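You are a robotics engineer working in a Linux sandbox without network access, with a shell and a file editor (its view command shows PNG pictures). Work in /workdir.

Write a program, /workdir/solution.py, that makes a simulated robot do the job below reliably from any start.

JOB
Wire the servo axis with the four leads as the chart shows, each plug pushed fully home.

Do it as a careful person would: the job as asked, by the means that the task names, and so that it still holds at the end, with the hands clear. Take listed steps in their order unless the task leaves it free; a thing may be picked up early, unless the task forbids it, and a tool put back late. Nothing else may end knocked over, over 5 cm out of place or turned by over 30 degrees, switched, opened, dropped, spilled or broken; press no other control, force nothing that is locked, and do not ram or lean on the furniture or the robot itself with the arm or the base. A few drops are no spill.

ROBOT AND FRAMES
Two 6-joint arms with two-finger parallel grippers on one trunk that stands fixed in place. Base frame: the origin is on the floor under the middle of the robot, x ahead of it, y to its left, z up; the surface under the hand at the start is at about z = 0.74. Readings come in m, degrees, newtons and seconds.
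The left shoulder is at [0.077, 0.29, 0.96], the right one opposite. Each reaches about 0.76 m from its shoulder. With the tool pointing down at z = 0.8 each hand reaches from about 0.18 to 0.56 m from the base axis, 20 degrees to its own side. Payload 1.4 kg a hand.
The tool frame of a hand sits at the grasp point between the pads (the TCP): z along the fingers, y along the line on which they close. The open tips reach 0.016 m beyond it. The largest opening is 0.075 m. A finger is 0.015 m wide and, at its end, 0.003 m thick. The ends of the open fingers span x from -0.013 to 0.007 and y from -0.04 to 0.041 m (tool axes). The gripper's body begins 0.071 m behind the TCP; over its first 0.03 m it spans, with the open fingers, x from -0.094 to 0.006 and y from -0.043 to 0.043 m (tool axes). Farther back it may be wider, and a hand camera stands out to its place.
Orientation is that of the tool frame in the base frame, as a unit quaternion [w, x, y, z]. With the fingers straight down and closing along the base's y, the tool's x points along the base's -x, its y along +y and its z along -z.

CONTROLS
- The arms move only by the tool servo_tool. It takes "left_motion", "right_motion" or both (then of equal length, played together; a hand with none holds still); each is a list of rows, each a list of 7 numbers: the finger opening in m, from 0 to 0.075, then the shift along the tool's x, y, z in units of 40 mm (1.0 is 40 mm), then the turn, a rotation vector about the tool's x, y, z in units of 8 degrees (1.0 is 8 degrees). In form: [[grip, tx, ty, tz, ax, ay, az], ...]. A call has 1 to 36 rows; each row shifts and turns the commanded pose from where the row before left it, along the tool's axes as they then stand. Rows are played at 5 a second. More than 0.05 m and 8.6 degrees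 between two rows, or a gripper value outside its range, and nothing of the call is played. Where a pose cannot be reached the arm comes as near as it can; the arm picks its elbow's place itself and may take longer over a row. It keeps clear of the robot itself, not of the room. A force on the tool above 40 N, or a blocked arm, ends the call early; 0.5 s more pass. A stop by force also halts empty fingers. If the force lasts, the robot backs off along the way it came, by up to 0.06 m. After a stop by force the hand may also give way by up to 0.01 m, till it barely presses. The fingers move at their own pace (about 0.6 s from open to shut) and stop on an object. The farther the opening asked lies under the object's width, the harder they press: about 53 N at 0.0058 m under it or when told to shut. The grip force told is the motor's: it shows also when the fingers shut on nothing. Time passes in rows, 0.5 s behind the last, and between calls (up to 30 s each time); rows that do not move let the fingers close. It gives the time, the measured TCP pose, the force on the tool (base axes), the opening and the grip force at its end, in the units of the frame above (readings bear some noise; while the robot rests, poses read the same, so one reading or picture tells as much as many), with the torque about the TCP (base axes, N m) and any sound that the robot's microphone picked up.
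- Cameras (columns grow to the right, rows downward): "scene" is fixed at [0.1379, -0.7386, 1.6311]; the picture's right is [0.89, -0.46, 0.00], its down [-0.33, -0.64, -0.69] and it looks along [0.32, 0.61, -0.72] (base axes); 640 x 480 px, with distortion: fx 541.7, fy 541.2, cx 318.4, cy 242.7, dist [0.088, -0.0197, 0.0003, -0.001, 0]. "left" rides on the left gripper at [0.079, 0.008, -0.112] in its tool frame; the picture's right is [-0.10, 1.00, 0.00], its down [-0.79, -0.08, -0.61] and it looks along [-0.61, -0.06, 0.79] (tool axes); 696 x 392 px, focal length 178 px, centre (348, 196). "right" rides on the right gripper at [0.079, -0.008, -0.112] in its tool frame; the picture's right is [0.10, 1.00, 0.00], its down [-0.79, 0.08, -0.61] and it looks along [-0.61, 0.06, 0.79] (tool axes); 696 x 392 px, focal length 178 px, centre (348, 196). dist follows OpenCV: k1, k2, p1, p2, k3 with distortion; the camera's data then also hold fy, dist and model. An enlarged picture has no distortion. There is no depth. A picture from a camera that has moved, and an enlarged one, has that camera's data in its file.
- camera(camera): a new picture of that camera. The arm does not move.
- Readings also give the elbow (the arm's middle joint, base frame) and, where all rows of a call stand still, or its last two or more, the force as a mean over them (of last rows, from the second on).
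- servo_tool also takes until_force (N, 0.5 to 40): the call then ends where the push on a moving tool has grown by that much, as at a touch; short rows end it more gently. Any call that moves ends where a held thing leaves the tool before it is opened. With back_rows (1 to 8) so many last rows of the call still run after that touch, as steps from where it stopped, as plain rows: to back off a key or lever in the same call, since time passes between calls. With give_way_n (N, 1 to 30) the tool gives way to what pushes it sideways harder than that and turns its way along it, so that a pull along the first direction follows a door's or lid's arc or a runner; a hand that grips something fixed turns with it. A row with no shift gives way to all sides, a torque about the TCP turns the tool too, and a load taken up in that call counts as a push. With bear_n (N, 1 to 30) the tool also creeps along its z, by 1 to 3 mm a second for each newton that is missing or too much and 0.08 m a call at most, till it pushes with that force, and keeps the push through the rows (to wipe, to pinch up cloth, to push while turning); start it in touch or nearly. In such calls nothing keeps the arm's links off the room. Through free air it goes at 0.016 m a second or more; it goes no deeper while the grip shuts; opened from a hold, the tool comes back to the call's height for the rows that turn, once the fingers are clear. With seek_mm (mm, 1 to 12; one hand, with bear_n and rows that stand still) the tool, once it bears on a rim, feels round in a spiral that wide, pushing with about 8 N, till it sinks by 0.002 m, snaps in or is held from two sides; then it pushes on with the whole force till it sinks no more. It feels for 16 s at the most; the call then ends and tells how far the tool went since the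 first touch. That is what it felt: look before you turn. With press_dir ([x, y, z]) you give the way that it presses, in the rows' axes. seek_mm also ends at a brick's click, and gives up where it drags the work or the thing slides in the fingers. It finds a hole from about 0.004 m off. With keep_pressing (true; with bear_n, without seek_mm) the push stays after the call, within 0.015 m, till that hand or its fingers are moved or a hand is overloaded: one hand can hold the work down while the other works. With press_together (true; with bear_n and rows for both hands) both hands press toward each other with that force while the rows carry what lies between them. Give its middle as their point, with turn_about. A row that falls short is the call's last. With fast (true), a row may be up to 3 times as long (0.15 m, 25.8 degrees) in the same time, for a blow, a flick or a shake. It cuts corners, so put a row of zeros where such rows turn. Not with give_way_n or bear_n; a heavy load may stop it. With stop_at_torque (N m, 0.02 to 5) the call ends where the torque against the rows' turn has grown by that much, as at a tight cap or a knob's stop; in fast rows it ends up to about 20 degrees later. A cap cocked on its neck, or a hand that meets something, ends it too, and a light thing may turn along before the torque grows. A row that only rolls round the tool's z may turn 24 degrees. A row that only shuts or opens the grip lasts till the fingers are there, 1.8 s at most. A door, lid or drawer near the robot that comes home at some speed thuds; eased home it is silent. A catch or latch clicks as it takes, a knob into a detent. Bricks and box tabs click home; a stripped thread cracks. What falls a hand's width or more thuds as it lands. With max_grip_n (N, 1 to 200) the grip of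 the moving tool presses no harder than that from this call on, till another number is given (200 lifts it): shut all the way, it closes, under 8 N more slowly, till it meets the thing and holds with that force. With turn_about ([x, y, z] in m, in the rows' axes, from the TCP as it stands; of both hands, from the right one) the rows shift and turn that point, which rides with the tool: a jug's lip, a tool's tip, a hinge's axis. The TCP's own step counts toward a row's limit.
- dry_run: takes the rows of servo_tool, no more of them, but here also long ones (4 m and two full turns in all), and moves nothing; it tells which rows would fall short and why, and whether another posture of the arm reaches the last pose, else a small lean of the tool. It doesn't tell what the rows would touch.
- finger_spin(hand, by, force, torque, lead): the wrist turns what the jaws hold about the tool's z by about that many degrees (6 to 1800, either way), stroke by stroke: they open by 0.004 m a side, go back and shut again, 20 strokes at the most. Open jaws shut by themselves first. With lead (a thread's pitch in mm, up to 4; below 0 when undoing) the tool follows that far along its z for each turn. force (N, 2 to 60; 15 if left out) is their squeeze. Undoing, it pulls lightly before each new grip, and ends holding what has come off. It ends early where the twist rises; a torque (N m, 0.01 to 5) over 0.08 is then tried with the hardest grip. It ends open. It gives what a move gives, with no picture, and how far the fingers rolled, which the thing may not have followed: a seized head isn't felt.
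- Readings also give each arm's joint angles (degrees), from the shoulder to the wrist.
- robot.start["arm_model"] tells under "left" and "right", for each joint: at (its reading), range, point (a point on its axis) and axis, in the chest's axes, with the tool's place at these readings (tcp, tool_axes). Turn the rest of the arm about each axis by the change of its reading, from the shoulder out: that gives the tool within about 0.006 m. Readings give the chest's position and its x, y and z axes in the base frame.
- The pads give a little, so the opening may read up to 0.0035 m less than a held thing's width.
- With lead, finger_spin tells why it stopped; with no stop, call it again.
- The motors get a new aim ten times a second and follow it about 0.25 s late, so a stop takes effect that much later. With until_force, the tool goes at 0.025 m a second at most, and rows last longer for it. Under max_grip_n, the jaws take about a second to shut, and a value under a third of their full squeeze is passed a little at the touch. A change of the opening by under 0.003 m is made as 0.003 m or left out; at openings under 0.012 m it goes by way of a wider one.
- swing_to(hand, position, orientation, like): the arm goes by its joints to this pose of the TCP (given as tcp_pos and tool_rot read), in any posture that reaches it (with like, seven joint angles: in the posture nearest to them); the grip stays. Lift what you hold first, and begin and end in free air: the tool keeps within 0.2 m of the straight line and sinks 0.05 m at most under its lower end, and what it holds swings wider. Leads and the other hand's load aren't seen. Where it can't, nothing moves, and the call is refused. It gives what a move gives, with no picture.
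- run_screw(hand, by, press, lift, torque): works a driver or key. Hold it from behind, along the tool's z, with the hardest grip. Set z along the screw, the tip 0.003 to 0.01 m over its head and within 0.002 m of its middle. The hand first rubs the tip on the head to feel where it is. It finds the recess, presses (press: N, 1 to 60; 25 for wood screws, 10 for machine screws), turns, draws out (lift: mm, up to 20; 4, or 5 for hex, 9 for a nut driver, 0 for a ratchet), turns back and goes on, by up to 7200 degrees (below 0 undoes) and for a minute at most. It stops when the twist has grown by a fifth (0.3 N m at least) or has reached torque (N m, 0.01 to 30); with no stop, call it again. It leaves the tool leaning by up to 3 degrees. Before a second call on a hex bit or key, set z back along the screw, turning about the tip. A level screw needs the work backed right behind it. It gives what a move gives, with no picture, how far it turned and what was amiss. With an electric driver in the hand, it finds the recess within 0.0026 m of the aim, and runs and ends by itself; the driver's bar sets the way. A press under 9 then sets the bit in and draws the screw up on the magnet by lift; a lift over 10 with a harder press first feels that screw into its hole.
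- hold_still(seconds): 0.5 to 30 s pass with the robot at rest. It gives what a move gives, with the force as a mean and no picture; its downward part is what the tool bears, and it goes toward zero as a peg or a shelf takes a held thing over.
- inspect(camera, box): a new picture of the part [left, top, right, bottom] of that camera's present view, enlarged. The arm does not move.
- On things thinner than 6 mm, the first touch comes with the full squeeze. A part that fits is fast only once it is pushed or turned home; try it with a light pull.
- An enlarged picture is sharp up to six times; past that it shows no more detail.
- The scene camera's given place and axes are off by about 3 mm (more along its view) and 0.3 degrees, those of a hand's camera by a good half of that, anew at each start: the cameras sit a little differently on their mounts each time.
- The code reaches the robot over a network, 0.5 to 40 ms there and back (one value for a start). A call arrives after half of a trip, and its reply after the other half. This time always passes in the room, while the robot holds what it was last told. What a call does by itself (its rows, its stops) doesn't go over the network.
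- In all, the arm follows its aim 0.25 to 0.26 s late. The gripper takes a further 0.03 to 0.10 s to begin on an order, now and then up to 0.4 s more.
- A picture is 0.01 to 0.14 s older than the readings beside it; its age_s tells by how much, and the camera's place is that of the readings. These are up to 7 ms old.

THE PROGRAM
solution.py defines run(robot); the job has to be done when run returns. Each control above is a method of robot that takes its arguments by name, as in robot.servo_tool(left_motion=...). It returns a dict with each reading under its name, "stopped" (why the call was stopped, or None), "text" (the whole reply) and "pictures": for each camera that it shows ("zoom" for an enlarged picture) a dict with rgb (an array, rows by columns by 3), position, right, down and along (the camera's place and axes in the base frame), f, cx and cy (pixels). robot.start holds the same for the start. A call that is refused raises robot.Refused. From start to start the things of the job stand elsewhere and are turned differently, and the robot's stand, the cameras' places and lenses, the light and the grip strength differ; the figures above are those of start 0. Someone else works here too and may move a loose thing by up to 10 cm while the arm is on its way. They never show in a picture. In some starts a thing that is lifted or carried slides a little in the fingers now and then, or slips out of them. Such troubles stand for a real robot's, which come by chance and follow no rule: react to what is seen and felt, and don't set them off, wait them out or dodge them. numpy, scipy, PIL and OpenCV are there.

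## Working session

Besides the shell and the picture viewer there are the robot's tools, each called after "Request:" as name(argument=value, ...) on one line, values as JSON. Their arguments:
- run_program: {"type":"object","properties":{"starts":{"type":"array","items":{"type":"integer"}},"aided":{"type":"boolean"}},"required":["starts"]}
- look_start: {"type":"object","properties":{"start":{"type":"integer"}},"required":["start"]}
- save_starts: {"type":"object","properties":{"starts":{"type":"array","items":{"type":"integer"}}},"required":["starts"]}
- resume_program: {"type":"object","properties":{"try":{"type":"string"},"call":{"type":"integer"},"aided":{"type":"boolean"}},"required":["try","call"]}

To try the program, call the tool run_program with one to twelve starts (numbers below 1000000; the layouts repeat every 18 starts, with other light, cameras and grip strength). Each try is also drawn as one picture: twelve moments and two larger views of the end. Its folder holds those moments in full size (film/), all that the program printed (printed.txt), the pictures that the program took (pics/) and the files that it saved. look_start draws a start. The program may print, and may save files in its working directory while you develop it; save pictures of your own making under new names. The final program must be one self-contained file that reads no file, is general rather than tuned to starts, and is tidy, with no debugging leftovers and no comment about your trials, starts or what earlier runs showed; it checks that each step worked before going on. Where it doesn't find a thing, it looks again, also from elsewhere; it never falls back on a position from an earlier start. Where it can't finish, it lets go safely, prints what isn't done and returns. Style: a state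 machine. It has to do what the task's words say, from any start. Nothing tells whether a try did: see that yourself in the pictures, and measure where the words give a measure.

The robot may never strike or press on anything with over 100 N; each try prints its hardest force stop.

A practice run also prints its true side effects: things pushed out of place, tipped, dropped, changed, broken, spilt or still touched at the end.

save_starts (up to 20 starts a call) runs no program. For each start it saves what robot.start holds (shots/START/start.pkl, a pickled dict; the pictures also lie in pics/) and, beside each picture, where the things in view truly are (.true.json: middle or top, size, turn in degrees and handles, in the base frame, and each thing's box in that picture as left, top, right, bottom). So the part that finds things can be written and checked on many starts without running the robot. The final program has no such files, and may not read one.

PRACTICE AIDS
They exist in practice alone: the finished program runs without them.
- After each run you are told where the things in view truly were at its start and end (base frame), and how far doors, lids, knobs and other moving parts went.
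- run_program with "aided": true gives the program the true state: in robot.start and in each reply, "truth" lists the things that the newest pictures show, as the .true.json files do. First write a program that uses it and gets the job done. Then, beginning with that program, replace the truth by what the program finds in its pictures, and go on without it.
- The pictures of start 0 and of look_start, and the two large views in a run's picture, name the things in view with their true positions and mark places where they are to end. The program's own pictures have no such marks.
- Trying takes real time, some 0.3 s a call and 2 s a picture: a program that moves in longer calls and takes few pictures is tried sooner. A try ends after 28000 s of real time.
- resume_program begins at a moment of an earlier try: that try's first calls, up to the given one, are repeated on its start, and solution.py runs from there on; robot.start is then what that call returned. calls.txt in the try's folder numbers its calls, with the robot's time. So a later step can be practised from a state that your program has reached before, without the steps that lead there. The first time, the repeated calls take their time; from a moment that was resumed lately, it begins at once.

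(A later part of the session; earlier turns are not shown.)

```bash
cd /workdir; cat src/42_chart.py src/45_room.py src/50_arm.py src/60_plan.py
```

```text
# ---------------------------------------------------------------- the chart
# Its frame has y to the left and z up the leaning sheet, with the origin in the middle of the
# bottom edge. The drive is drawn as a blue field, and a wire leaves each used socket downward.

CHART_LEAN = 28 * DEG
CHART_FIELD = np.array([(0, 58, 201), (0, -119, 201), (0, -119, 129), (0, 58, 129)]) * MM
CHART_SOCKETS = dict(zip(SOCKETS, np.array([175, 124, 87, 43, 7, -29, -64, -100, -143, -185]) * MM))


def find_chart(view):
    """The chart's pose in the base frame and the sockets that it gives each lead, or None."""
    def frame_of(values):
        return pose([*values[:2], TABLE_Z], level(values[2], -CHART_LEAN))

    for pixels in blue_patches(view):
        ring = cv2.convexHull(pixels.astype(np.float32))
        corners = cv2.approxPolyDP(ring, 0.025 * cv2.arcLength(ring, True), True)[:, 0]
        if len(corners) != 4 or not view.holds(corners, 2).all():
            continue
        spots = view.on_level(corners, TABLE_Z + 0.145)
        start = [*spots[:, :2].mean(axis=0), 0]
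        fits = [least_squares(lambda values: (view.pixels(inverse(view.camera) @ frame_of(values), CHART_FIELD)
                                              - np.roll(corners[::way], shift, 0)).ravel(), start, max_nfev=20)
                for way in (1, -1) for shift in range(4)]
        fit = min(fits, key=lambda fit: fit.cost)
        if np.abs(fit.fun).max() < 0.015 * cv2.arcLength(ring, True) and abs(fit.x[2]) < 45 * DEG:
            wiring = read_chart(view, frame_of(fit.x))
            return wiring and (frame_of(fit.x), wiring)
    return None


def read_chart(view, chart):
    """For each lead, the two fitting sockets under which the chart has most of its colour."""
    strip = np.stack(np.meshgrid(0, np.arange(-14, 15), np.arange(112, 124)), -1)[:, 0] * MM
    wiring = {}
    for name, kind in KINDS.items():
        tints = {socket: np.max(sample(view.rgb @ kind.tint, view.pixels(
            inverse(view.camera) @ chart, strip + [0, CHART_SOCKETS[socket], 0])).mean(axis=1))
            for socket, (_, colour) in SOCKETS.items() if colour == name}
        ranked = sorted(tints, key=tints.get, reverse=True)
        if len(ranked) > 2 and tints[ranked[1]] < tints[ranked[2]] + 15:
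            return None
        wiring[name] = ranked[:2]
    return wiring


# ---------------------------------------------------------------- the room

def hand_balls(opening):
    """The gripper and its camera as balls in the tool frame; the radii allow for the pose's errors."""
    balls = [(x, y, z, 0) for x in np.linspace(-94, 6, 5) for y in (-43, -20, 20, 43) for z in (-62, -101)]
    balls += [(-44, 0, -130, 30), (20, 0, -122, 10), (50, 0, -122, 10), (88, -8, -124, 18), (88, 8, -124, 18)]
    for z in (16, 8, 0, -10, -20, -33, -47, -60):
        front, thickness = np.interp(z, (-47, 16), (-94, -6)), np.interp(z, (-55, 16), (24, 3))
        balls += [(x, side * (opening / 2 / MM + y), z, 0) for x in np.linspace(front, 6.5, 2 + int(-front // 25))
                  for y in (0, thickness) for side in (-1, 1)]
    balls = np.array(balls) * MM
    return balls[:, :3], balls[:, 3] + 1.5 * MM + 0.04 * np.linalg.norm(balls[:, :3] - [0, 0, 0.016], axis=1)


class Room:
    """The table, and the boxes that the hands keep clear of."""

    def __init__(self):
        self.boxes, self.hands = {}, {}
        self.put("robot's deck", np.eye(4), (-0.3, -0.6, 0.5), (0.15, 0.6, 0.88))
        self.put("robot's trunk", np.eye(4), (-0.3, -0.4, 0.5), (0.12, 0.4, 1.7))

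    def put(self, name, frame, low, high):
        self.boxes[name] = inverse(frame), np.add(high, low) / 2, np.subtract(high, low) / 2

    def drop(self, prefix):
        self.boxes = {name: value for name, value in self.boxes.items() if not name.startswith(prefix)}

    def distances(self, points):
        """How far each point is outside the nearest box."""
        frames, middles, halves = (np.array(values) for values in zip(*self.boxes.values()))
        local = points @ frames[:, :3, :3].transpose(0, 2, 1) + (frames[:, :3, 3] - middles)[:, None]
        beyond = np.abs(local) - halves[:, None]
        return np.min(np.linalg.norm(np.maximum(beyond, 0), axis=2) + np.minimum(beyond.max(axis=2), 0), axis=0)

    def clearance(self, tool, opening, load=()):
        """How far the hand and the points that it carries are from the boxes, and the hand from the table."""
        if opening not in self.hands:
            self.hands[opening] = hand_balls(opening)
        centres, radii = self.hands[opening]
        points = carry(tool, centres)
        above = np.where(centres[:, 2] > -0.025, 1.0, points[:, 2] - TABLE_Z)
        least = np.min(np.minimum(self.distances(points), above) - radii)
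        return min(least, self.distances(carry(tool, load)).min() - 3 * MM) if len(load) else least

    def wrist_clearance(self, kinematics, angles):
        joints = kinematics.forward(angles)[1]
        return self.distances(np.r_[joints[3:], [0.7 * joints[3] + 0.3 * joints[2]]]).min() - 0.055

    def hides(self, eye, point):
        return self.distances(np.linspace(eye, point, 80)[:-2]).min() < 0


# ---------------------------------------------------------------- the arms

class Link:
    """The line to the robot; keeps its newest readings."""

    def __init__(self, robot):
        self.robot = robot
        self.readings = robot.start

    def call(self, control, **arguments):
        reply = getattr(self.robot, control)(**arguments)
        if "left_tcp_pos" in reply:
            self.readings = reply
        return reply


class Arm:
    """One arm with its gripper and camera. Its poses are true ones, as far as it is calibrated."""

    def __init__(self, link, side):
        start = link.robot.start
        self.link, self.side = link, side
        self.sign = 1 if side == "left" else -1
        chest = pose(start["chest position"], np.array(start["chest axes"]).T)
        self.kinematics = Kinematics(start["arm_model"][side], chest)
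        self.lens = View(start["pictures"][side])
        self.mount = self.given_mount = inverse(self.read_tool) @ self.lens.camera
        self.balance = np.ones(3)
        self.command, self.posture = self.read_tool, self.angles
        self.opening = self.reading("grip_width")

    def reading(self, name):
        return self.link.readings[f"{self.side}_{name}"]

    @property
    def read_tool(self):
        w, x, y, z = self.reading("tool_rot")
        return pose(self.reading("tcp_pos"), Rotation.from_quat([x, y, z, w]).as_matrix())

    @property
    def angles(self):
        return np.radians(self.reading("joint angles"))[self.kinematics.used]

    @property
    def tool(self):
        return inverse(self.kinematics.misreading(self.angles)) @ self.read_tool

    @property
    def aim(self):
        return inverse(self.kinematics.misreading(self.posture)) @ self.command

    @property
    def camera(self):
        return self.tool @ self.mount

    @property
    def span(self):
        """How far apart the fingers are or are about to be."""
        return round(max(self.opening, self.reading("grip_width")), 3)

    def look(self, at, zoom):
        """A picture from the hand, enlarged about that point."""
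        size = self.lens.size / zoom
        corner = np.clip(self.lens.pixels(inverse(self.camera), at) - size / 2, 0, self.lens.size - size)
        box = [int(round(v)) for v in (*corner, *(corner + size))]
        view = View(self.link.call("inspect", camera=self.side, box=box)["pictures"]["zoom"], self.balance)
        view.camera = self.camera
        return view

    def row(self, target):
        posture = self.kinematics.solve(target, self.posture)
        if posture is not None:
            self.posture = posture
        command = self.kinematics.misreading(self.posture) @ target
        step = inverse(self.command) @ command
        shift, spin = step[:3, 3] / 0.04, turn_vector(step) / (8 * DEG)
        share = 1 / max(1.0, np.linalg.norm(shift) / 1.2, np.linalg.norm(spin) / 1.05)
        self.command = rigid(self.command @ pose(0.04 * share * shift, turn(8 * DEG * share * spin)))
        return [float(v) for v in (np.clip(self.opening, 0, 0.075), *(share * shift), *(share * spin))]

    def play(self, targets, rest=0, **options):
        """Go through the poses, one a row; False if the robot stopped on the way."""
        targets = list(targets) + list(targets[-1:]) * rest
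        for first in range(0, len(targets), 36):
            rows = [self.row(target) for target in targets[first:first + 36]]
            reply = self.link.call("servo_tool", **{f"{self.side}_motion": rows}, **options)
            if reply["stopped"] or "out of reach" in reply["text"]:
                self.command, self.posture = self.read_tool, self.angles
                return False
        return True

    def move(self, *waypoints, pace=0.02, rest=1, **options):
        """Go through the poses in straight lines, at most pace metres a row."""
        return self.play(line(self.aim, *waypoints, pace=pace), rest, **options)

    def grip(self, opening, **options):
        self.opening = opening
        self.play([self.aim], rest=2, **options)
        return self.reading("grip_width")

    def settle(self, target, tolerance, tries=4):
        """Bring the soft arm to the pose, by aiming beyond it by what it lacks."""
        for _ in range(tries):
            distance, angle = gap(self.tool, target)
            if distance < tolerance and angle < 0.7 * DEG + 5 * tolerance:
                return True
            aim = blend(self.aim, self.aim @ inverse(self.tool) @ target, 1.0 if distance > 2 * MM else 0.7)
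            if gap(aim, target)[0] > 0.015 or not self.move(aim, pace=0.008):
                return False
        return gap(self.tool, target)[0] < 2 * tolerance

    def pressing(self, anchor, forces, at):
        """Poses to aim at in order to stay at the anchor while pressing with these forces at that point."""
        angles = self.kinematics.solve(anchor, self.angles)
        angles = self.angles if angles is None else angles
        return [self.kinematics.shift(angles, self.kinematics.lead(angles, force, at)) @ anchor for force in forces]


class Calibration:
    """Finds the panel's place, and each arm's joint offsets, camera mount and footing, from sightings."""

    SPREAD = np.r_[np.full(6, 2.5 * DEG), spread_of(1.8, 0.2), spread_of(2.5, 0.7)]

    def __init__(self, arms):
        self.arms, self.sightings, self.unknowns = arms, [], None

    @property
    def panel(self):
        x, y, heading = self.unknowns[:3]
        return pose([x, y, TABLE_Z + SOCKET_HEIGHT], level(heading))

    def add(self, arm, seen, points):
        """Take in the panel's pose in the arm's camera, and the points on it that bore this out."""
        if self.unknowns is None:
            first = arm.camera @ seen
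            self.unknowns = np.r_[first[:2, 3], heading_of(first), np.zeros(len(self.SPREAD) * len(self.arms))]
        middle = pose(points.mean(axis=0))
        self.sightings.append((arm, arm.angles, arm.read_tool, middle, seen @ middle))
        fit = least_squares(self.misses, self.unknowns, loss="soft_l1", f_scale=2, x_scale=0.01, max_nfev=12)
        self.misses(fit.x)

    def misses(self, unknowns):
        self.unknowns = unknowns
        own = unknowns[3:].reshape(len(self.arms), -1)
        for arm, values in zip(self.arms, own):
            arm.kinematics.offsets = values[:6]
            arm.mount = arm.given_mount @ pose(values[6:9], turn(values[9:12]))
            shoulder = pose(arm.kinematics.points[0])
            arm.kinematics.footing = shoulder @ pose(values[12:15], turn(values[15:])) @ inverse(shoulder)
        misses, panel = [(own / self.SPREAD).ravel()], self.panel
        for arm, angles, read, middle, seen in self.sightings:
            error = inverse(arm.kinematics.misreading(angles) @ panel @ middle) @ read @ arm.mount @ seen
            misses.append(np.r_[error[:3, 3], cv2.Rodrigues(error[:3, :3])[0].ravel()] / spread_of(1.0, 0.35))
        return np.concatenate(misses)


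# ---------------------------------------------------------------- planning

TRAVEL_Z = TABLE_Z + 0.1
HOVER = 0.035


def freedom(room, arm, target, opening):
    """How much room the arm has at the pose: above 1 is ample, under 0 it cannot be there."""
    clear = room.clearance(target, opening)
    angles = arm.kinematics.posture(target) if clear > 0 else None
    if angles is None:
        return -1.0
    return min(min(clear, room.wrist_clearance(arm.kinematics, angles)) / (8 * MM),
               (arm.kinematics.margin(angles) - 3 * DEG) / (8 * DEG))


def route(room, arm, goal, load=(), lowest=TRAVEL_Z, pace=0.035):
    """Poses, one a row, that take the hand clear of everything to the goal; None if there are none."""
    kinematics, start = arm.kinematics, arm.aim
    least = min(8 * MM, *(room.clearance(end, arm.span, load) - 2 * MM for end in (start, goal)))
    margin = min(2 * DEG, kinematics.margin(arm.posture) - 0.5 * DEG)

    def passable(poses):
        angles = arm.posture
        for target in poses:
            angles = kinematics.solve(target, angles)
            if (angles is None or kinematics.margin(angles) < margin or room.clearance(target, arm.span, load) < least
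                    or room.wrist_clearance(kinematics, angles) < min(least, 0)):
                return False
        return True

    def lifted(frame, height, drawn_in):
        rise = max(height - frame[2, 3], 0)
        toward = (kinematics.points[0] - frame[:3, 3]) * (1, 1, 0)
        return pose(drawn_in * rise * toward / np.linalg.norm(toward)) @ raised(frame, rise)

    def swing(first, second):
        ends = [kinematics.posture(end) for end in (first, second)]
        if ends[0] is None or ends[1] is None:
            return None
        count = 2 + int(np.abs(ends[1] - ends[0]).max() / (3 * DEG))
        return [kinematics.forward(angles)[0] for angles in np.linspace(*ends, count)]

    for height in lowest + np.array([0, 0.04, 0.08, 0.14]):
        for drawn_in in (0, 0.6):
            first, second = lifted(start, height, drawn_in), lifted(goal, height, drawn_in)
            poses = line(start, first, first, second, second, goal, pace=pace)
            if passable(poses):
                return poses
            between = swing(first, second)
            if between and passable(poses := line(start, first, *between, second, goal, pace=pace)):
                return poses
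    return None


class Grasp:
    """A way to take a plug by its sides. Tilted far enough toward the nose, the hand can plug it in."""

    TILTS = (46, 42, 25, 10, -5, -20)

    def __init__(self, kind, on_side, tilt, lean=0, yaw=0, backward=False, play=18):
        self.kind, self.on_side, self.manner = kind, on_side, (tilt, lean, yaw, backward, play)
        self.width, height = (kind.height, kind.width) if on_side else (kind.width, kind.height)
        self.direct = tilt > 40 and not backward and not on_side
        self.cost = 3 * (not self.direct) + backward + abs(lean) / 20 + abs(yaw) / 25 + (18 - play) / 10
        self.cost += (46 - tilt) / 15 if self.direct else abs(tilt - 10) / 60
        tilt, lean, yaw = np.radians([tilt, lean, yaw])
        self.opening = round(self.width + (play + 24 * abs(np.sin(yaw)) + 10 * abs(np.sin(lean))) * MM, 3)
        tip = [-19.5 * MM if self.direct else -kind.length / 2, 0,
               (2.5 + 6 * abs(np.sin(tilt))) * MM + self.opening / 2.5 * abs(np.sin(lean)) - height / 2]
        self.tool, self.held = (
            pose(tip, tool_axes(yaw * share + np.pi * backward, tilt, lean * share)) @ pose([0, 0, -0.016])
            for share in (1, 0))

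    @classmethod
    def all(cls, kind, on_side):
        return sorted((cls(kind, on_side, tilt, lean, yaw, backward, play)
                       for tilt in cls.TILTS for lean in (0, -12, 12, -24, 24) for yaw in (0, -14, 14, -28, 28)
                       for backward in (False, True) for play in (18, 10)), key=lambda grasp: grasp.cost)


def best_grasp(room, arm, plug, grasps):
    """Of the grasps, sorted by cost, the one that is cheapest when a lack of room is counted in too."""
    best = (np.inf, None)
    for grasp in grasps:
        if grasp.cost >= best[0]:
            break
        tool = plug @ grasp.tool
        free = freedom(room, arm, tool, grasp.opening)
        if free > 0:
            free = min(free, freedom(room, arm, raised(tool, HOVER), grasp.opening), 1)
        if free > 0 and grasp.cost + 2 * (1 - free) < best[0]:
            best = (grasp.cost + 2 * (1 - free), grasp)
    return best


def vantage(room, arm, point, distance, headings):
    """Tool poses from which the hand's camera sees the point from above, past the fingers."""
    sight = arm.mount @ pose(distance * np.array([0, -np.sin(22 * DEG), np.cos(22 * DEG)]))
    for heading in headings:
        for tilt in np.radians([15, 30, 45]):
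            axes = tool_axes(heading, tilt)
            target = pose(point - axes @ sight[:3, 3], axes)
            if freedom(room, arm, target, 0.0) > 0.5 and not room.hides((target @ arm.mount)[:3, 3], point):
                yield target
                break
```

```bash
cd /workdir; cat src/70_job.py
```

```text
# ---------------------------------------------------------------- the job

# where the hand looks at the panel from to calibrate itself: place (from the row's middle, toward
# the arm's own side), heading, tilt and lean, and the place along the row that it looks at
SIGHTINGS = (((-0.12, 0.22, 0.11), -45, 35, 0, 0.08), ((-0.06, 0.26, 0.12), 0, 10, 0, 0.17),
             ((-0.14, 0.10, 0.17), 0, 18, -20, 0.06), ((-0.09, 0.10, 0.08), 0, 45, 22, 0.08),
             ((-0.10, 0.04, 0.10), 28, 25, 0, 0.09), ((-0.06, -0.06, 0.07), 0, 45, 0, -0.05))
STANDOFF = 0.025
RUN_UP = 0.015
TOUCH = 6
PECKS = 10
PUSHES = (14, 17, 20, 23, 26)
SETBACKS = 14


class Socket:
    """A socket that the chart wants a plug in."""

    def __init__(self, name, kind, arm):
        self.name, self.kind, self.arm = name, kind, arm
        self.offset = pose([0, SOCKETS[name][0] * MM, 0])
        self.twin, self.done, self.setbacks = None, False, 0


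class Wiring:
    """The state machine. Each state is a method that returns the next one."""

    def __init__(self, robot):
        self.link = Link(robot)
        self.arms = [Arm(self.link, side) for side in ("left", "right")]
        self.room, self.drawing = Room(), Panel()
        self.panel, self.sockets = None, []
        self.socket = self.plug = self.grasp = self.held = self.mouth = self.anchor = None
        self.failed_grasps = []

    def run(self):
        state = self.survey
        while state:
            state = state()

    # ---- helpers

    @property
    def kind(self):
        return self.socket.kind

    @property
    def load(self):
        return () if self.held is None else carry(inverse(self.held), self.kind.corners)

    def go(self, goal, **options):
        poses = route(self.room, self.arm, goal, self.load, **options)
        return poses is not None and self.arm.play(poses, rest=1)

    def park(self):
        self.arm.opening = 0.04
        return any(self.go(pose([0.31, self.arm.sign * 0.46, height], tool_axes(self.arm.sign * 45 * DEG, 15 * DEG)))
                   for height in (0.94, 0.92, 0.96))

    def use(self, arm):
        if arm is not self.arm:
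            self.park()
            self.arm = arm

    def setback(self, state, why):
        """Count a failed step against the socket and go on with that state, or give the socket up."""
        self.socket.setbacks += 1
        if self.socket.setbacks < SETBACKS:
            return state
        return self.choose if self.held is None else self.put_down

    def see_panel(self, at, zoom, reach):
        view = self.arm.look(at, zoom)
        return view, self.drawing.locate(view, inverse(view.camera) @ self.panel, reach, 4)

    def see_plug(self, place, zoom, expected=None):
        """The pose of the plug that lies at about that place, from a close look; None if there is none."""
        view = self.arm.look(place, zoom)
        blobs = [(blob, spot) for blob, spot in blobs_on_table(view, self.kind) if np.linalg.norm(spot - place) < 0.045]
        return lying_plug(*min(blobs, key=lambda found: np.linalg.norm(found[1] - place)), expected) if blobs else None

    def see_held(self):
        """Measure how the plug sits between the fingers; False if it is no longer there."""
        arm, seen = self.arm, None
        if abs(arm.reading("grip_width") - self.grasp.width) < 4 * MM:
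            view = arm.look(carry(arm.tool @ inverse(self.held), self.kind.middle), 6)
            seen = held_plug(view, self.kind, inverse(self.held @ arm.mount))
        if seen is not None:
            self.held = inverse(arm.mount @ seen)
        return seen is not None

    def can_plug(self, held):
        home = self.panel @ self.socket.offset @ held
        return (freedom(self.room, self.arm, home, self.grasp.opening) > 0
                and freedom(self.room, self.arm, pose(-STANDOFF * self.panel[:3, 0]) @ home, self.grasp.opening) > 0)

    # ---- states

    def survey(self):
        """Find the devices and the chart, and calibrate each arm against the panel."""
        self.room.put("unseen devices", np.eye(4), (0.42, -0.8, 0.7), (1, 0.8, TABLE_Z + 0.11))
        self.room.put("unseen chart", np.eye(4), (0.58, -0.5, 0.7), (1, 0.5, TABLE_Z + 0.29))
        for self.arm in self.arms:
            self.park()
        calibration, chart = Calibration(self.arms), None
        for arm in self.arms:
            self.use(arm)
            if not self.calibrate(calibration):
                print("The devices were not found.")
                return self.finish
            chart = chart or self.see_chart()
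        if chart is None:
            print("The chart could not be read.")
            return self.finish
        self.room.drop("unseen")
        self.room.put("chart", chart[0], (-0.02, -0.23, -0.02), (0.2, 0.23, 0.32))
        for colour, names in chart[1].items():
            places = {name: SOCKETS[name][0] * MM - ROW_MIDDLE for name in names}
            arm = self.arms[0 if sum(places.values()) > 0 else 1]
            outer, inner = (Socket(name, KINDS[colour], arm)
                            for name in sorted(names, key=lambda name: -arm.sign * places[name]))
            outer.twin, inner.twin = inner, outer
            self.sockets.append((-arm.sign * (arm is self.arm), abs(places[outer.name]), outer, inner))
        self.sockets = [socket for entry in sorted(self.sockets, key=lambda entry: (entry[2].arm is not self.arm, entry[1]))
                        for socket in entry[2:]]
        return self.choose

    def calibrate(self, calibration):
        arm, found = self.arm, None
        for x, y, heading in ((0.33, 0.08, -10), (0.33, 0.2, -25), (0.34, -0.04, 0), (0.36, 0.3, -40)):
            if self.go(pose([x, arm.sign * y, 0.93], tool_axes(arm.sign * heading * DEG, 45 * DEG))):
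                view = arm.look(carry(arm.camera, [0, -0.4, 1]), 1.8)
                if found := self.drawing.discover(view):
                    break
        if not found:
            return False
        table = np.stack(np.meshgrid(np.linspace(-0.1, -0.02, 20), np.linspace(-0.1, 0.2, 20), -SOCKET_HEIGHT), -1)
        grey = np.median(sample(view.rgb, view.pixels(found[0], table[:, :, 0])), axis=(0, 1))
        arm.balance = grey.mean() / grey
        self.learn(calibration, found)
        for place, heading, tilt, lean, along in SIGHTINGS:
            target = self.panel @ pose(np.multiply(place, (1, arm.sign, 1)) + (0, ROW_MIDDLE, 0),
                                       tool_axes(*np.radians([arm.sign * heading, tilt, arm.sign * lean])))
            if freedom(self.room, arm, target, arm.span) > 0 and self.go(target):
                _, found = self.see_panel(carry(self.panel, [0, ROW_MIDDLE + arm.sign * along, 0]), 2, 25)
                if found:
                    self.learn(calibration, found)
        return True

    def learn(self, calibration, found):
        calibration.add(self.arm, *found)
        self.panel = calibration.panel
        self.room.drop("unseen devices")
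        for index, (left, right, depth, top) in enumerate(CASES):
            front = 0 if index != 3 else 6
            self.room.put(f"device {index}", self.panel, np.array([front, right, -60]) * MM,
                          np.array([depth, left, top]) * MM)

    def see_chart(self):
        arm = self.arm
        for y, heading in ((0.02, 0), (0.14, -15), (-0.08, 10)):
            if self.go(self.panel @ pose([-0.08, ROW_MIDDLE + arm.sign * y, 0.24],
                                         tool_axes(arm.sign * heading * DEG, 62 * DEG))):
                if chart := find_chart(arm.look(carry(self.panel, [0.26, ROW_MIDDLE, 0.1]), 2.5)):
                    return chart
        return None

    def choose(self):
        """Take up the next socket: on each side the inner lead first, and of each lead the outer end."""
        for socket in self.sockets:
            if not socket.done and socket.setbacks < SETBACKS:
                self.use(socket.arm)
                self.socket, self.failed_grasps = socket, []
                return self.find
        return self.finish

    def lookouts(self):
        """Places where the free plugs may lie, likeliest first, each with headings to look from."""
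        sign, y = self.arm.sign, self.socket.twin.offset[1, 3]
        end = ROW_MIDDLE + sign * ROW_HALF
        beside = [(0.03, end + sign * 0.13, 80), (-0.1, end + sign * 0.05, 20), (0.14, end + sign * 0.14, 30)]
        before = [(-0.08, y + sign * 0.04, 0), (-0.12, y, -40)]
        places = before + beside if self.socket.twin.done else beside + before
        if self.plug is not None:
            places.insert(0, (*carry(inverse(self.panel) @ self.plug, self.kind.middle)[:2], 10))
        places += [(0.02, end + sign * 0.28, 60), (-0.1, y - sign * 0.15, 0)]
        return [(carry(self.panel, [x, y, 0.008 - SOCKET_HEIGHT]), sign * np.radians(heading + np.array([0, -25, 25, -50])))
                for x, y, heading in places]

    def find(self):
        """Look for the lead's free plugs and choose one, and a way to take it."""
        arm, wanted, plugs = self.arm, 1 if self.socket.twin.done else 2, []
        arm.opening = 0.0
        self.room.drop("loose")
        others = []
        for point, headings in self.lookouts():
            if not any(self.go(target) for target in vantage(self.room, arm, point, 0.3, headings)):
                continue
            view = arm.look(point, 1.3)
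            for kind in KINDS.values():
                for _, place in blobs_on_table(view, kind):
                    if self.room.hides(view.camera[:3, 3], place):
                        continue
                    others.append(place)
                    if kind is self.kind and all(np.linalg.norm(carry(plug, kind.middle) - place) > 0.02 for plug in plugs):
                        plug = self.see_plug(place, 6)
                        plugs += [] if plug is None else [plug]
            plans = sorted(((*self.plan_grasp(plug, others), plug) for plug in plugs), key=lambda plan: plan[0])
            if plans and (plans[0][0] < 2 or len(plugs) >= wanted):
                break
        if not plugs:
            self.plug = None
            return self.setback(self.find, "no plug seen")
        _, self.grasp, self.plug = plans[0]
        self.others = others
        if self.grasp is None:
            return self.setback(self.find, "no grasp")
        return self.reach

    def plan_grasp(self, plug, others):
        frame, on_side = upright(plug, self.kind)
        self.room.drop("loose")
        for index, place in enumerate(others):
            if np.linalg.norm(place - carry(plug, self.kind.middle)) > 0.02:
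                self.room.put(f"loose {index}", pose(place), [-7 * MM] * 3, [7 * MM] * 3)
        grasps = [grasp for grasp in Grasp.all(self.kind, on_side) if grasp.manner not in self.failed_grasps]
        plan = best_grasp(self.room, self.arm, frame, grasps)
        self.room.drop("loose")
        return plan

    def reach(self):
        """Bring the open fingers round the plug, following it if it has been moved."""
        arm, kind = self.arm, self.kind
        for attempt in range(4):
            arm.opening = self.grasp.opening
            hover = raised(upright(self.plug, kind)[0] @ self.grasp.tool, HOVER)
            if not self.go(hover, lowest=TRAVEL_Z if gap(arm.aim, hover)[0] > 0.025 else 0):
                self.failed_grasps.append(self.grasp.manner)
                return self.setback(self.find, "no way to the plug")
            seen = self.see_plug(carry(self.plug, kind.middle), 4.5, self.plug)
            if seen is None:
                return self.setback(self.find, "plug gone")
            (distance, angle), self.plug = gap(upright(seen, kind)[0], upright(self.plug, kind)[0]), seen
            target = upright(seen, kind)[0] @ self.grasp.tool
            if (upright(seen, kind)[1] != self.grasp.on_side or distance > 0.02 or angle > 20 * DEG
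                    or freedom(self.room, arm, target, arm.opening) <= 0):
                _, self.grasp = self.plan_grasp(seen, self.others)
                if self.grasp is None:
                    return self.setback(self.find, "no grasp any more")
            elif distance < 0.008 and angle < 10 * DEG:
                bias = arm.aim @ inverse(arm.tool)
                if (arm.move(bias @ raised(target, 0.022), bias @ target, pace=0.01)
                        and arm.settle(target, 1.5 * MM, tries=3)):
                    return self.grip
                arm.move(raised(arm.aim, HOVER))
                self.failed_grasps.append(self.grasp.manner)
                return self.setback(self.find, "fingers did not get down")
        return self.setback(self.find, "plug not settled")

    def grip(self):
        """Close the fingers, lift the plug and see how it is held."""
        arm = self.arm
        if abs(arm.grip(0.0) - self.grasp.width) > 3.5 * MM:
            self.failed_grasps.append(self.grasp.manner)
            return self.setback(self.let_go, "wrong width")
        self.held = self.grasp.held
        if not (arm.move(raised(arm.aim, 0.045), pace=0.012) and self.see_held()):
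            return self.setback(self.let_go, "not in hand")
        return self.draw_out

    def let_go(self):
        """Open the fingers and take them up and away."""
        arm, self.held = self.arm, None
        arm.grip(self.grasp.opening)
        arm.move(raised(arm.aim, HOVER), pace=0.012)
        return self.find if self.socket.setbacks < SETBACKS else self.choose

    def draw_out(self):
        """Take the lead to the free table before the devices, round the end of their row."""
        arm, sign = self.arm, self.arm.sign
        if not self.socket.twin.done:
            x, y, _ = carry(inverse(self.panel), arm.tool[:3, 3])
            if x > -0.03:
                y = ROW_MIDDLE + sign * max(sign * (y - ROW_MIDDLE), ROW_HALF + 0.08)
            for heading in (heading_of(arm.tool @ inverse(self.held)), sign * 60 * DEG):
                goal = self.panel @ pose([-0.11, y, 0.045], level(heading)) @ self.held
                if x > -0.09 and freedom(self.room, arm, goal, arm.span) > 0:
                    if not self.go(goal, pace=0.02):
                        return self.setback(self.put_down, "draw out stopped")
                    break
        return self.carry_over if not self.grasp.on_side and self.can_plug(self.held) else self.put_down

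    def put_down(self):
        """Lay the plug flat where it can be taken again from behind."""
        arm, kind, sign = self.arm, self.kind, self.arm.sign
        if not self.see_held():
            return self.let_go
        here = inverse(self.panel) @ arm.tool @ inverse(self.held)
        again, places = Grasp(kind, False, 46), []
        near = self.socket.twin.offset[1, 3] + sign * (0.04 if self.socket.twin.done else 0.22)
        rolls = (55, -55) if self.grasp.on_side else (0, 15, -15)
        for x in (-0.06, -0.09, -0.12):
            for y in near + np.arange(-0.12, 0.13, 0.04):
                for heading in np.arange(-90, 91, 30):
                    for roll in rolls:
                        cost = abs(x + 0.09) / 0.03 + abs(y - near) / 0.05 + abs(heading - sign * 30) / 40 + abs(roll) / 10
                        places.append((cost, x, y, heading * DEG, roll * DEG))
        for _, x, y, heading, roll in sorted(places):
            flat = self.panel @ pose([x, y, kind.height / 2 - SOCKET_HEIGHT], level(heading))
            goal = flat @ pose(axes=level(0, 0, roll)) @ self.held
            corners = carry(goal, np.r_[self.load, [[0, side * self.grasp.opening / 2, 0.016] for side in (-1, 1)]])
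            goal = raised(goal, TABLE_Z + 1.5 * MM - corners[:, 2].min())
            if (freedom(self.room, arm, goal, self.grasp.opening) > 0.3
                    and freedom(self.room, arm, flat @ again.tool, again.opening) > 0.8
                    and self.go(raised(goal, 0.02), pace=0.025)):
                arm.move(raised(arm.aim, goal[2, 3] - arm.tool[2, 3]), pace=0.008)
                self.plug = flat
                break
        return self.let_go

    def carry_over(self):
        """Bring the plug before its socket."""
        goal = self.panel @ self.socket.offset @ pose([-self.kind.nose - STANDOFF, 0, 0]) @ self.held
        if not self.go(goal, pace=0.02):
            return self.setback(self.put_down, "carry stopped")
        return self.align

    def see_mouth(self, reach):
        """Measure the socket from the hand; gives where the held plug's tip is in the socket's frame, or None."""
        view, found = self.see_panel(carry(self.arm.tool @ inverse(self.held), [0.01, 0, 0]), 3, reach)
        if not found:
            return None
        self.mouth = view.camera @ found[0] @ self.socket.offset
        return carry(inverse(self.mouth) @ self.arm.tool @ inverse(self.held), [self.kind.nose, 0, 0])

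    def hand_for(self, tip):
        """The tool's pose that holds the plug straight with its tip at that place in the socket's frame."""
        return self.mouth @ pose(np.subtract(tip, [self.kind.nose, 0, 0])) @ self.held

    def pressing(self, forces):
        """Rows that press the plug, where it is, with these forces in the socket's axes."""
        forces = [self.mouth[:3, :3] @ (force if np.ndim(force) else [force, 0, 0]) for force in forces]
        return self.arm.pressing(self.anchor, forces, carry(self.anchor @ inverse(self.held), [0, 0, 0]))

    def peck(self, anchor):
        """Run the plug up to the pose in one even move, lean on it lightly, and see where its tip is."""
        arm, axis = self.arm, self.mouth[:3, 0]
        rows = [arm.aim] if self.anchor is None else self.pressing([TOUCH / 2, 0])
        self.anchor = anchor
        start = pose(-RUN_UP * axis) @ anchor
        rows += line(rows[-1], start, pace=0.008) + line(start, anchor, pace=0.003)
        arm.play(rows + self.pressing(TOUCH * np.array([0, 0.25, 0.5, 0.75, 1, 1, 1])))
        return self.see_mouth(6)

    def align(self):
        """Look at the plug in the hand and at the socket before it."""
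        if not self.see_held():
            return self.setback(self.let_go, "plug lost")
        if not self.can_plug(self.held):
            return self.setback(self.put_down, "plug slid")
        if self.see_mouth(15) is None:
            return self.setback(self.put_down, "mouth not seen")
        return self.enter

    def enter(self):
        """Touch the panel above the socket to learn its depth, then try for the mouth till the nose sinks in."""
        self.anchor, aim = None, np.array([2 * MM, 0, 9 * MM])
        tip = self.peck(self.hand_for(aim))
        if tip is None or abs(tip[0]) > 6 * MM:
            return self.setback(self.back_off, "panel not felt")
        sight = carry(self.held @ self.arm.mount, [0, 0, 0])
        self.held = pose(tip[0] * sight / sight[0]) @ self.held
        tip -= tip[0] * sight / sight[0]
        spots = np.stack(np.meshgrid(2, *[np.arange(-4, 4.1, 0.5)] * 2), -1).reshape(-1, 3) * MM
        odds = 1 / (1 + (spots[:, 1] / (0.8 * MM)) ** 2 + (spots[:, 2] / (1.3 * MM)) ** 2) ** 2
        for attempt in range(PECKS):
            step = (aim - tip) * (0, 1, 1) * (0.6 if attempt else 1) + spots[np.argmax(odds)] - aim
            aim = spots[np.argmax(odds)]
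            tip = self.peck(pose(self.mouth[:3, :3] @ step) @ self.anchor)
            if tip is None:
                break
            if tip[0] > 1.3 * MM:
                self.anchor = self.hand_for(tip * (1, 0.5, 0.5))
                return self.push
            odds *= 1 - 0.8 * np.exp(-np.sum((spots - tip)[:, 1:] ** 2, axis=1) / (1.2 * MM) ** 2)
        return self.setback(self.back_off, "mouth not found")

    def push(self):
        """Push harder and harder, wiggling the plug so that it does not bind, till it snaps home."""
        for force in PUSHES:
            ramp = list(np.arange(TOUCH + 3, force, 3.5))
            wiggle = [(force, 1.5 * np.cos(angle), 2.5 * np.sin(angle)) for angle in np.arange(12) * 60 * DEG]
            self.arm.play(self.pressing(ramp + [force] * 2 + wiggle + [force] + ramp[::-1] + [TOUCH] * 2))
            snapped = self.link.readings.get("heard")
            tip = self.see_mouth(8)
            if tip is None:
                break
            self.anchor = self.hand_for(tip * (1, 0.3, 0.3))
            if snapped:
                return self.release
        return self.setback(self.back_off, "not home")

    def back_off(self):
        """Draw the plug back from the panel for another try."""
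        self.arm.play(self.pressing([TOUCH / 2, 0, -3, -6, -9, -9, -9, -6]))
        self.arm.move(self.hand_for([-STANDOFF, 0, 0]), pace=0.012)
        return self.align

    def release(self):
        """Open the fingers and draw them back and up."""
        arm, socket = self.arm, self.socket
        arm.play(self.pressing([TOUCH, 10, 12, 12, 12, 8, 4, 2, 1]))
        arm.grip(self.grasp.width + 10 * MM)
        self.held = self.plug = None
        arm.move(pose(-0.02 * self.panel[:3, 0]) @ raised(self.anchor, 0.05), pace=0.01)
        socket.done = True
        half = np.array([socket.kind.width, socket.kind.height]) / 2
        self.room.put(socket.name, self.panel @ socket.offset, (-socket.kind.length - 0.01, *-half), (0, *half))
        self.see_panel(carry(self.panel @ socket.offset, socket.kind.middle), 3, 5)
        return self.choose

    def finish(self):
        """Take the hands away and say what is not done."""
        self.park()
        for socket in self.sockets:
            if not socket.done:
                print(f"Not done: the {socket.kind.name} lead is not plugged into {socket.name}.")
        return None


def run(robot):
    Wiring(robot).run()
```

```bash
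cd /workdir; cat dev/build.sh dev/devlog.py dev/lib.py dev/t_show.py dev/t_plan.py dev/t_find.py dev/t_held.py dev/p1.py dev/p2.py; ls runs
```

```text
#!/bin/bash
# usage: dev/build.sh  (final)   |   dev/build.sh dev [patch.py]  (with logging)
cd /workdir
if [ -n "$1" ]; then shift; cat src/[0-9]*.py dev/devlog.py "$@" > solution.py; else cat src/[0-9]*.py > solution.py; fi
python3 -m py_compile solution.py && rm -rf __pycache__


import pickle, time as _time, traceback
np.set_printoptions(precision=1, suppress=True, linewidth=200)
LOG = []
NOTES = {}
TRACE = open('trace.txt', 'w', buffering=1)
T0 = _time.time()
def say(*a): print(*a, file=TRACE)
def show(T): return f"{T[:3,3]*1000} {np.array([heading_of(T),np.arcsin(np.clip(T[2,0],-1,1)),np.arctan2(T[2,1],T[2,2])])/DEG}"
def hpr(T): return np.array([heading_of(T),np.arcsin(np.clip(T[2,0],-1,1)),np.arctan2(T[2,1],T[2,2])])/DEG
_call = Link.call
NPIC = [0]
def _logged(self, control, **k):
    o = _call(self, control, **k)
    LOG.append(dict(name=control, args=k, out=o, readings={a: b for a, b in self.readings.items() if a not in ('pictures', 'truth', 'text', 'arm_model')}, notes=dict(NOTES)))
    extra = [l for l in o.get('text', '').split('\n') if l and not l.startswith(('stops so far', 'left_', 'right_', 'chest', 'time', 'right joints', 'left joints'))]
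    if control == 'servo_tool' and (extra or o.get('stopped')): say('      !', N(), o.get('stopped'), str(extra)[:260])
    return o
Link.call = _logged
_look = Arm.look
def _looked(self, *a, **k):
    v = _look(self, *a, **k); LOG[-1].update(camera=v.camera, balance=self.balance, side=self.side, tool=self.tool, at=a[0]); return v
Arm.look = _looked
def truth_plugs(colour):
    for e in LOG[::-1]:
        if 'truth' in e['out']: return [(np.array(t['centre']) * 1000, (t['yaw'] + 270) % 360 - 180, t['tilt']) for t in e['out']['truth'] if t['name'] == colour + ' plug']
    return []
import io
SNAPS = {}
BASE = [0]
class _P(pickle.Pickler):
    def persistent_id(self, o):
        if isinstance(o, Link): return ('link',)
        if isinstance(o, Panel): return ('panel',)
        if isinstance(o, Kind): return ('kind', o.name)
        if isinstance(o, type) and globals().get(o.__name__) is o and o.__module__ == Link.__module__: return ('class', o.__name__)
        if isinstance(o, np.ndarray) and o.size > 100000: return ('none',)
def freeze(w):
    f = io.BytesIO(); _P(f).dump(w.__dict__); return f.getvalue()
def thaw(blob, robot):
    link = Link(robot)
    class U(pickle.Unpickler):
        def persistent_load(self, p):
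            return {'link': lambda: link, 'panel': Panel, 'kind': lambda: KINDS[p[1]], 'class': lambda: globals()[p[1]], 'none': lambda: None}[p[0]]()
    w = Wiring.__new__(Wiring); w.__dict__.update(U(io.BytesIO(blob)).load())
    for k, v in globals().get('FRESH', {}).items(): w.__dict__.setdefault(k, v)
    return w
def snap(w, name):
    SNAPS[N()] = (name, freeze(w), {a: b for a, b in w.link.readings.items() if a not in ('pictures', 'truth', 'arm_model')})
    pickle.dump(SNAPS, open('snaps.pkl', 'wb'))
def N(): return BASE[0] + len(LOG)
def _wrap(name, after=None, state=False):
    f = getattr(Wiring, name)
    def g(self, *a, **k):
        if state:
            snap(self, name)
            NOTES.update(state=name, socket=self.socket and self.socket.name, colour=self.socket and self.kind.name)
            say(f"{name.upper()} {self.socket.name if self.socket else ''} call {N()} t={self.link.readings['time']:.0f} real={_time.time()-T0:.0f}")
        r = f(self, *a, **k)
        if after: after(self, r, *a)
        return r
    g.__name__ = name
    setattr(Wiring, name, g)
def _mid(self, F): return F @ pose([(self.kind.nose - self.kind.length) / 2, 0, 0])
def _plug(self, r, *a):
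    LOG[-1].update(plug=r, place=a[0], expected=a[2] if len(a) > 2 else None)
    say('   plug', N(), None if r is None else show(_mid(self, r)), 'true', sorted(truth_plugs(self.kind.name), key=lambda t: np.linalg.norm(t[0] / 1000 - a[0]))[:1])
def _held(self, r, *a):
    LOG[-1].update(plug=self.arm.tool @ inverse(self.held)); h = self.held
    say('   held', N(), r, 'tip', carry(h, [0, 0, .016]) * 1000, 'tilt/yaw/lean', np.array([np.arctan2(h[0, 2], -h[2, 2]), np.arcsin(-h[0, 1]), np.arcsin(h[2, 1])]) / DEG, 'w', self.arm.reading('grip_width'))
def _mouth(self, r, *a):
    if r is not None: LOG[-1].update(plug=self.arm.tool @ inverse(self.held))
    say('   mouth', N(), None if r is None else r * 1000, hpr(inverse(self.mouth) @ self.arm.tool @ inverse(self.held)) if r is not None else '', 'F', np.array(self.arm.reading('wrist_force')), 'true', *[f'{t[0]} {t[1]:.0f} {t[2]}' for t in truth_plugs(self.kind.name) if t[0][2] > 775 and abs(t[0][1] - 1000 * self.arm.tool[1, 3]) < 25])
SETS = []
def _set(self, r, *a): say('   SETBACK', a[1] if len(a) > 1 else ''); SETS.append(f"{self.socket.name}:{NOTES.get('state')}")
for _n in DEV_STATES if 'DEV_STATES' in globals() else 'survey choose reach grip let_go draw_out put_down carry_over align enter push back_off release finish drag inspect'.split():
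    if hasattr(Wiring, _n): _wrap(_n, state=True)
_wrap('find', lambda s, r: say('   grasp', s.grasp and s.grasp.manner, s.grasp and s.grasp.on_side, 'true', truth_plugs(s.kind.name)), True)
_wrap('see_plug', _plug); _wrap('see_held', _held); _wrap('see_mouth', _mouth); _wrap('setback', _set)
_wrap('release', lambda s, r: say('   after', *[f'{t[0]} {t[1]:.0f} {t[2]}' for t in truth_plugs(s.kind.name)]))
_wrap('see_chart', lambda s, r: say('   chart', r and (show(r[0]), r[1]['green'])))
_wrap('learn', lambda s, r, c, f: say('   sighting', len(f[1]), show(s.panel), np.abs(c.misses(c.unknowns)[-6:])))
_wrap('go', lambda s, r, *a: r or say('   no go', show(a[0])))
def run(robot):
    if 'RESUME' in globals():
        name, blob, readings = pickle.load(open(f'/workdir/runs/{RESUME[0]}/snaps.pkl', 'rb'))[RESUME[1]]
        w = thaw(blob, robot); BASE[0] = RESUME[1]; name = RESUME[2] if len(RESUME) > 2 else name
        if 'left_tcp_pos' not in robot.start: w.link.readings = readings
        drift = np.abs(np.subtract(readings[w.arm.side + '_tcp_pos'], w.arm.reading('tcp_pos'))).max()
        say('resumed', name, 'drift', drift)
    else:
        w, name = Wiring(robot), 'survey'
    try:
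        state = getattr(w, name)
        while state:
            state = state()
    except Exception:
        say(traceback.format_exc()); print(traceback.format_exc()[-600:])
    finally:
        print(f"done {sum(s.done for s in w.sockets)} real {_time.time()-T0:.0f}s setbacks {len(SETS)}")
        for e in LOG:
            for p in (e['out'].get('pictures') or {}).values(): p['rgb'] = None
        pickle.dump(dict(start=robot.start, log=LOG, panel=w.panel, base=BASE[0]), open('log.pkl', 'wb'))
import pickle,time,sys,glob,json,os
for _f in sorted(glob.glob('/workdir/src/[1-4]*.py')): exec(compile(open(_f).read(),_f,'exec'))
np.set_printoptions(precision=2,suppress=True,linewidth=200)
sys.path.insert(0,'/workdir/dev')
from mont import mont
def draw_plug(view,frame,kind,im=None,up=1):
    if im is None: im=cv2.resize(view.rgb.clip(0,255).astype(np.uint8),None,fx=up,fy=up,interpolation=cv2.INTER_CUBIC)
    p,n,o=outline_points(view,frame,kind)
    for u,k in zip((view.pixels(frame,p)+.5)*up-.5,o): cv2.circle(im,tuple((u*16).round().astype(int).tolist()),14,[(0,255,255),(255,0,255),(0,80,255),(0,255,0)][k],-1,cv2.LINE_AA,4)
    return im
def loadpic(p):
    c={k:np.array(v) if isinstance(v,list) else v for k,v in json.load(open(p+'.json')).items()}
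    c['rgb']=np.array(Image.open(p+'.png').convert('RGB')); return c
def true_frame(t):
    k=KINDS[t['name'].split()[0]];R=level((t['yaw']+90)*DEG,(t['tilt']-90)*DEG)
    return pose(np.array(t['centre'])+R@[(k.length-k.nose)/2,0,0],R)
def loadrun(d):
    L=pickle.load(open(d+'/log.pkl','rb'))
    files=[f for f in sorted(glob.glob(d+'/pics/*.png')) if not f.split('/')[-1].startswith('000_')]
    pics=[p for e in L['log'] for p in (e['out'].get('pictures') or {}).values()]
    assert len(files)==len(pics),(len(files),len(pics))
    class Lazy(dict):
        def __getitem__(s,k):
            return np.array(Image.open(s['file']).convert('RGB')) if k=='rgb' else dict.__getitem__(s,k)
    i=0
    for e in L['log']:
        for k,p in (e['out'].get('pictures') or {}).items():
            e['pic']=Lazy(p,file=files[i]);i+=1
    return L['start'],L['log']
def all_truth(start,log):
    out={}
    for e in [start]+[x['out'] for x in log]:
        for t in e.get('truth',[]):
            if 'lead' not in t['name']: out[t['name'],tuple(round(c,2) for c in t['centre'])]=t
    return list(out.values())
def tool_of(r,side):
    w,x,y,z=r[side+'_tool_rot']; return pose(r[side+'_tcp_pos'],Rotation.from_quat([x,y,z,w]).as_matrix())
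def show(T): return f"{T[:3,3]*1000} {turn_vector(T)/DEG}"
def view_of(e):
    v=View(e['pic'],e.get('balance',np.ones(3)))
    if 'camera' in e: v.camera=e['camera']
    return v
def hpr(F): return np.array([heading_of(F),np.arcsin(F[2,0]),np.arctan2(F[2,1],F[2,2])])/DEG
from lib import *
# usage: t_show.py run cols scale call[:colour]...
d=sys.argv[1]; d=d if '/' in d else '/workdir/runs/'+d
start,log=loadrun(d); base=pickle.load(open(d+'/log.pkl','rb')).get('base',0); ims=[]
for a in sys.argv[4:]:
    e=log[int(a.split(':')[0])-1-base]; v=view_of(e); im=v.rgb.clip(0,255).astype(np.uint8).copy()
    if e.get('plug') is not None and not a.endswith(':'): im=draw_plug(v,inverse(v.camera)@e['plug'],KINDS[e['notes']['colour']],im)
    s=float(sys.argv[3]); im=cv2.resize(im,None,fx=s,fy=s,interpolation=cv2.INTER_AREA)
    cv2.putText(im,a+' '+str(e['notes'].get('state')),(4,16),0,.5,(255,0,255),1); ims.append(im)
mont(ims,'/workdir/v/m.png',int(sys.argv[2]))
exec(open('/workdir/dev/lib.py').read())
exec(open('/workdir/src/60_plan.py').read())
L=pickle.load(open('dev/layouts.pkl','rb'))
class A: pass
for k,l in L.items():
    s=l['start'];room=Room();P=pose([.475 if l['panel'][0]<.5 else .525,l['panel'][1],.785])
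    for n,(left,right,depth,top) in enumerate(((308,234,112,35),(220,126,102,35),(112,-112,122,45),(-126,-210,135,42))):
        room.put(f'd{n}',P,np.array([0,right,-45])*MM,np.array([depth,left,top])*MM)
    c=[t for t in l['things'] if 'chart' in t['name']]
    C=pose([*c[0]['centre'][:2],.74],level((c[0]['yaw']+90)*DEG))@pose([-.095,0,0],level(0,-CHART_LEAN)) if c else pose([.66,P[1,3]+.03,.74],level(0,-CHART_LEAN))
    room.put('chart',C,(-.015,-.225,-.02),(.2,.225,.315))
    out=[];t0=time.time()
    for name,kind in KINDS.items():
        a=A();side='left' if name in('red','green') else 'right';a.kinematics=Kinematics(s['arm_model'][side],pose(s['chest position']))
        r=[best_grasp(room,a,true_frame(t),Grasp.all(kind,False)) for t in l['things'] if t['name']==name+' plug']
        c,g=min(r,key=lambda x:x[0]);out.append(f"{name[0]} {c:.1f} {g and g.manner}".replace(', False','').replace(' ',''))
    print(k,' '.join(out),round(time.time()-t0,1))
exec(open('/workdir/dev/lib.py').read())
bad=[];n=0;tt=0;errs=[]
for d in sys.argv[1:]:
    s,log=loadrun(d);truth=all_truth(s,log)
    for e in log:
        if 'pic' in e and e['notes'].get('tag') in('over','plug'):
            v=view_of(e);t0=time.time()
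            for k in KINDS.values():
                for b,place in blobs_on_table(v,k):
                    t=min((t for t in truth if t['name']==k.name+' plug'),key=lambda t:np.linalg.norm(place-t['centre']))
                    real=np.linalg.norm(place-t['centre'])<.06
                    if not v.holds(b.pixel,.015*v.f/carry(inverse(v.camera),place)[2]): continue
                    F=lying_plug(b,place);n+=1
                    if F is None:
                        if real: bad.append((v,b,None));print(d[5:],e['notes']['tag'],k.name,'none')
                        continue
                    a=hpr(F);a[0]=wrap((a[0]-t['yaw']-90)*DEG)/DEG
                    if not real or abs(a[0])>15 or (not k.is_round and abs(a[2])>25):
                        bad.append((v,b,F));print(d[5:],e['notes']['tag'],k.name,real,a.round())
            tt+=time.time()-t0
print(n,len(bad),tt/n)
ims=[]
for v,b,F in bad[:24]:
    r=int(np.sqrt(b.area)*1.6)+5;up=max(1,round(130/r))
    im=draw_plug(v,inverse(v.camera)@F,b.kind,up=up) if F is not None else cv2.resize(v.rgb.clip(0,255).astype(np.uint8),None,fx=up,fy=up)
    ims.append(cv2.resize(cv2.getRectSubPix(im,(2*r*up,2*r*up),tuple(map(float,b.pixel*up))),(260,260)))
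ims+=[0*ims[0]]*(-len(ims)%6)
Image.fromarray(np.vstack([np.hstack(ims[i:i+6]) for i in range(0,len(ims),6)])).save('v/a.png')
from lib import *
def squared(held):
    h=held.copy(); tilt=np.arctan2(h[0,2],-h[2,2]); tip=carry(h,[0,0,.016])
    return pose(tip*(1,0,1),tool_axes(0,tilt))@pose([0,0,-.016])
S=pickle.load(open('heldset.pkl','rb')); rng=np.random.default_rng(0)
def evaluate(f,show=False):
    res={}; ims=[]
    for r in S:
        k=KINDS[r['colour']]; v=View(dict(r['pic'],rgb=np.array(Image.open(r['pic']['file']).convert('RGB'))),r['balance'])
        P=pose([.475,-.0791 if 'start0' in r['run'] else -.029,.785]); T=r['panel']@inverse(P)@r['true']
        for n in range(2):
            E=T@pose([-.02+rng.normal()*.002,0,rng.normal()*.002],level(0,rng.normal()*4*DEG))@pose([.02,0,0])
            E=inverse(squared(inverse(r['mount']@E))@r['mount'])
            F,s=f(v,k,E); D=inverse(T)@F
            res.setdefault(r['colour'],[]).append([*(carry(D,[k.nose,0,0])-[k.nose,0,0])*1000,*hpr(D)[:2],s,r['call']])
        if show and r['colour']==show: ims.append(draw_plug(v,F,k)[60:330,200:500])
    for c,a in res.items():
        a=np.array(a); print(c.ljust(7),'mean',a.mean(0)[:6],'sd',a.std(0)[:5],'min s %.2f'%a[:,5].min(),'worst z',a[np.argsort(-np.abs(a[:,2]))[:3]][:,[6,2]].ravel())
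    if ims: mont(ims[:15],'/workdir/v/m.png',5)
if __name__=='__main__':
    for sp in (spread_of((3,.7,4),(.5,8,.5)),spread_of((1.5,.7,4),(.5,5,.5))):
        print(); evaluate(lambda v,k,E: track_plug(v,E,k,(E,sp),4*MM)[:2],'orange')
SETBACKS = 5
RESUME=('021_start10',49)
FRESH=dict(anchor=None)
Wiring.choose=lambda self: None
002_start11
003_start11
004_start11
005_start1
006_start0
006_start1
006_start2
006_start3
006_start4
006_start5
006_start6
006_start7
006_start8
007_start10
007_start11
007_start12
007_start13
007_start14
007_start15
007_start16
007_start17
007_start9
008_start0
009_start0
010_start0
011_start0
012_start0
013_start0
013_start4
013_start9
014_start0
015_start0
016_start0
017_start0
017_start13
017_start4
017_start9
018_start0
018_start4
018_start9
019_start0
019_start1
020_start0
020_start10
021_start0
021_start10
022_start0
023_start10
```

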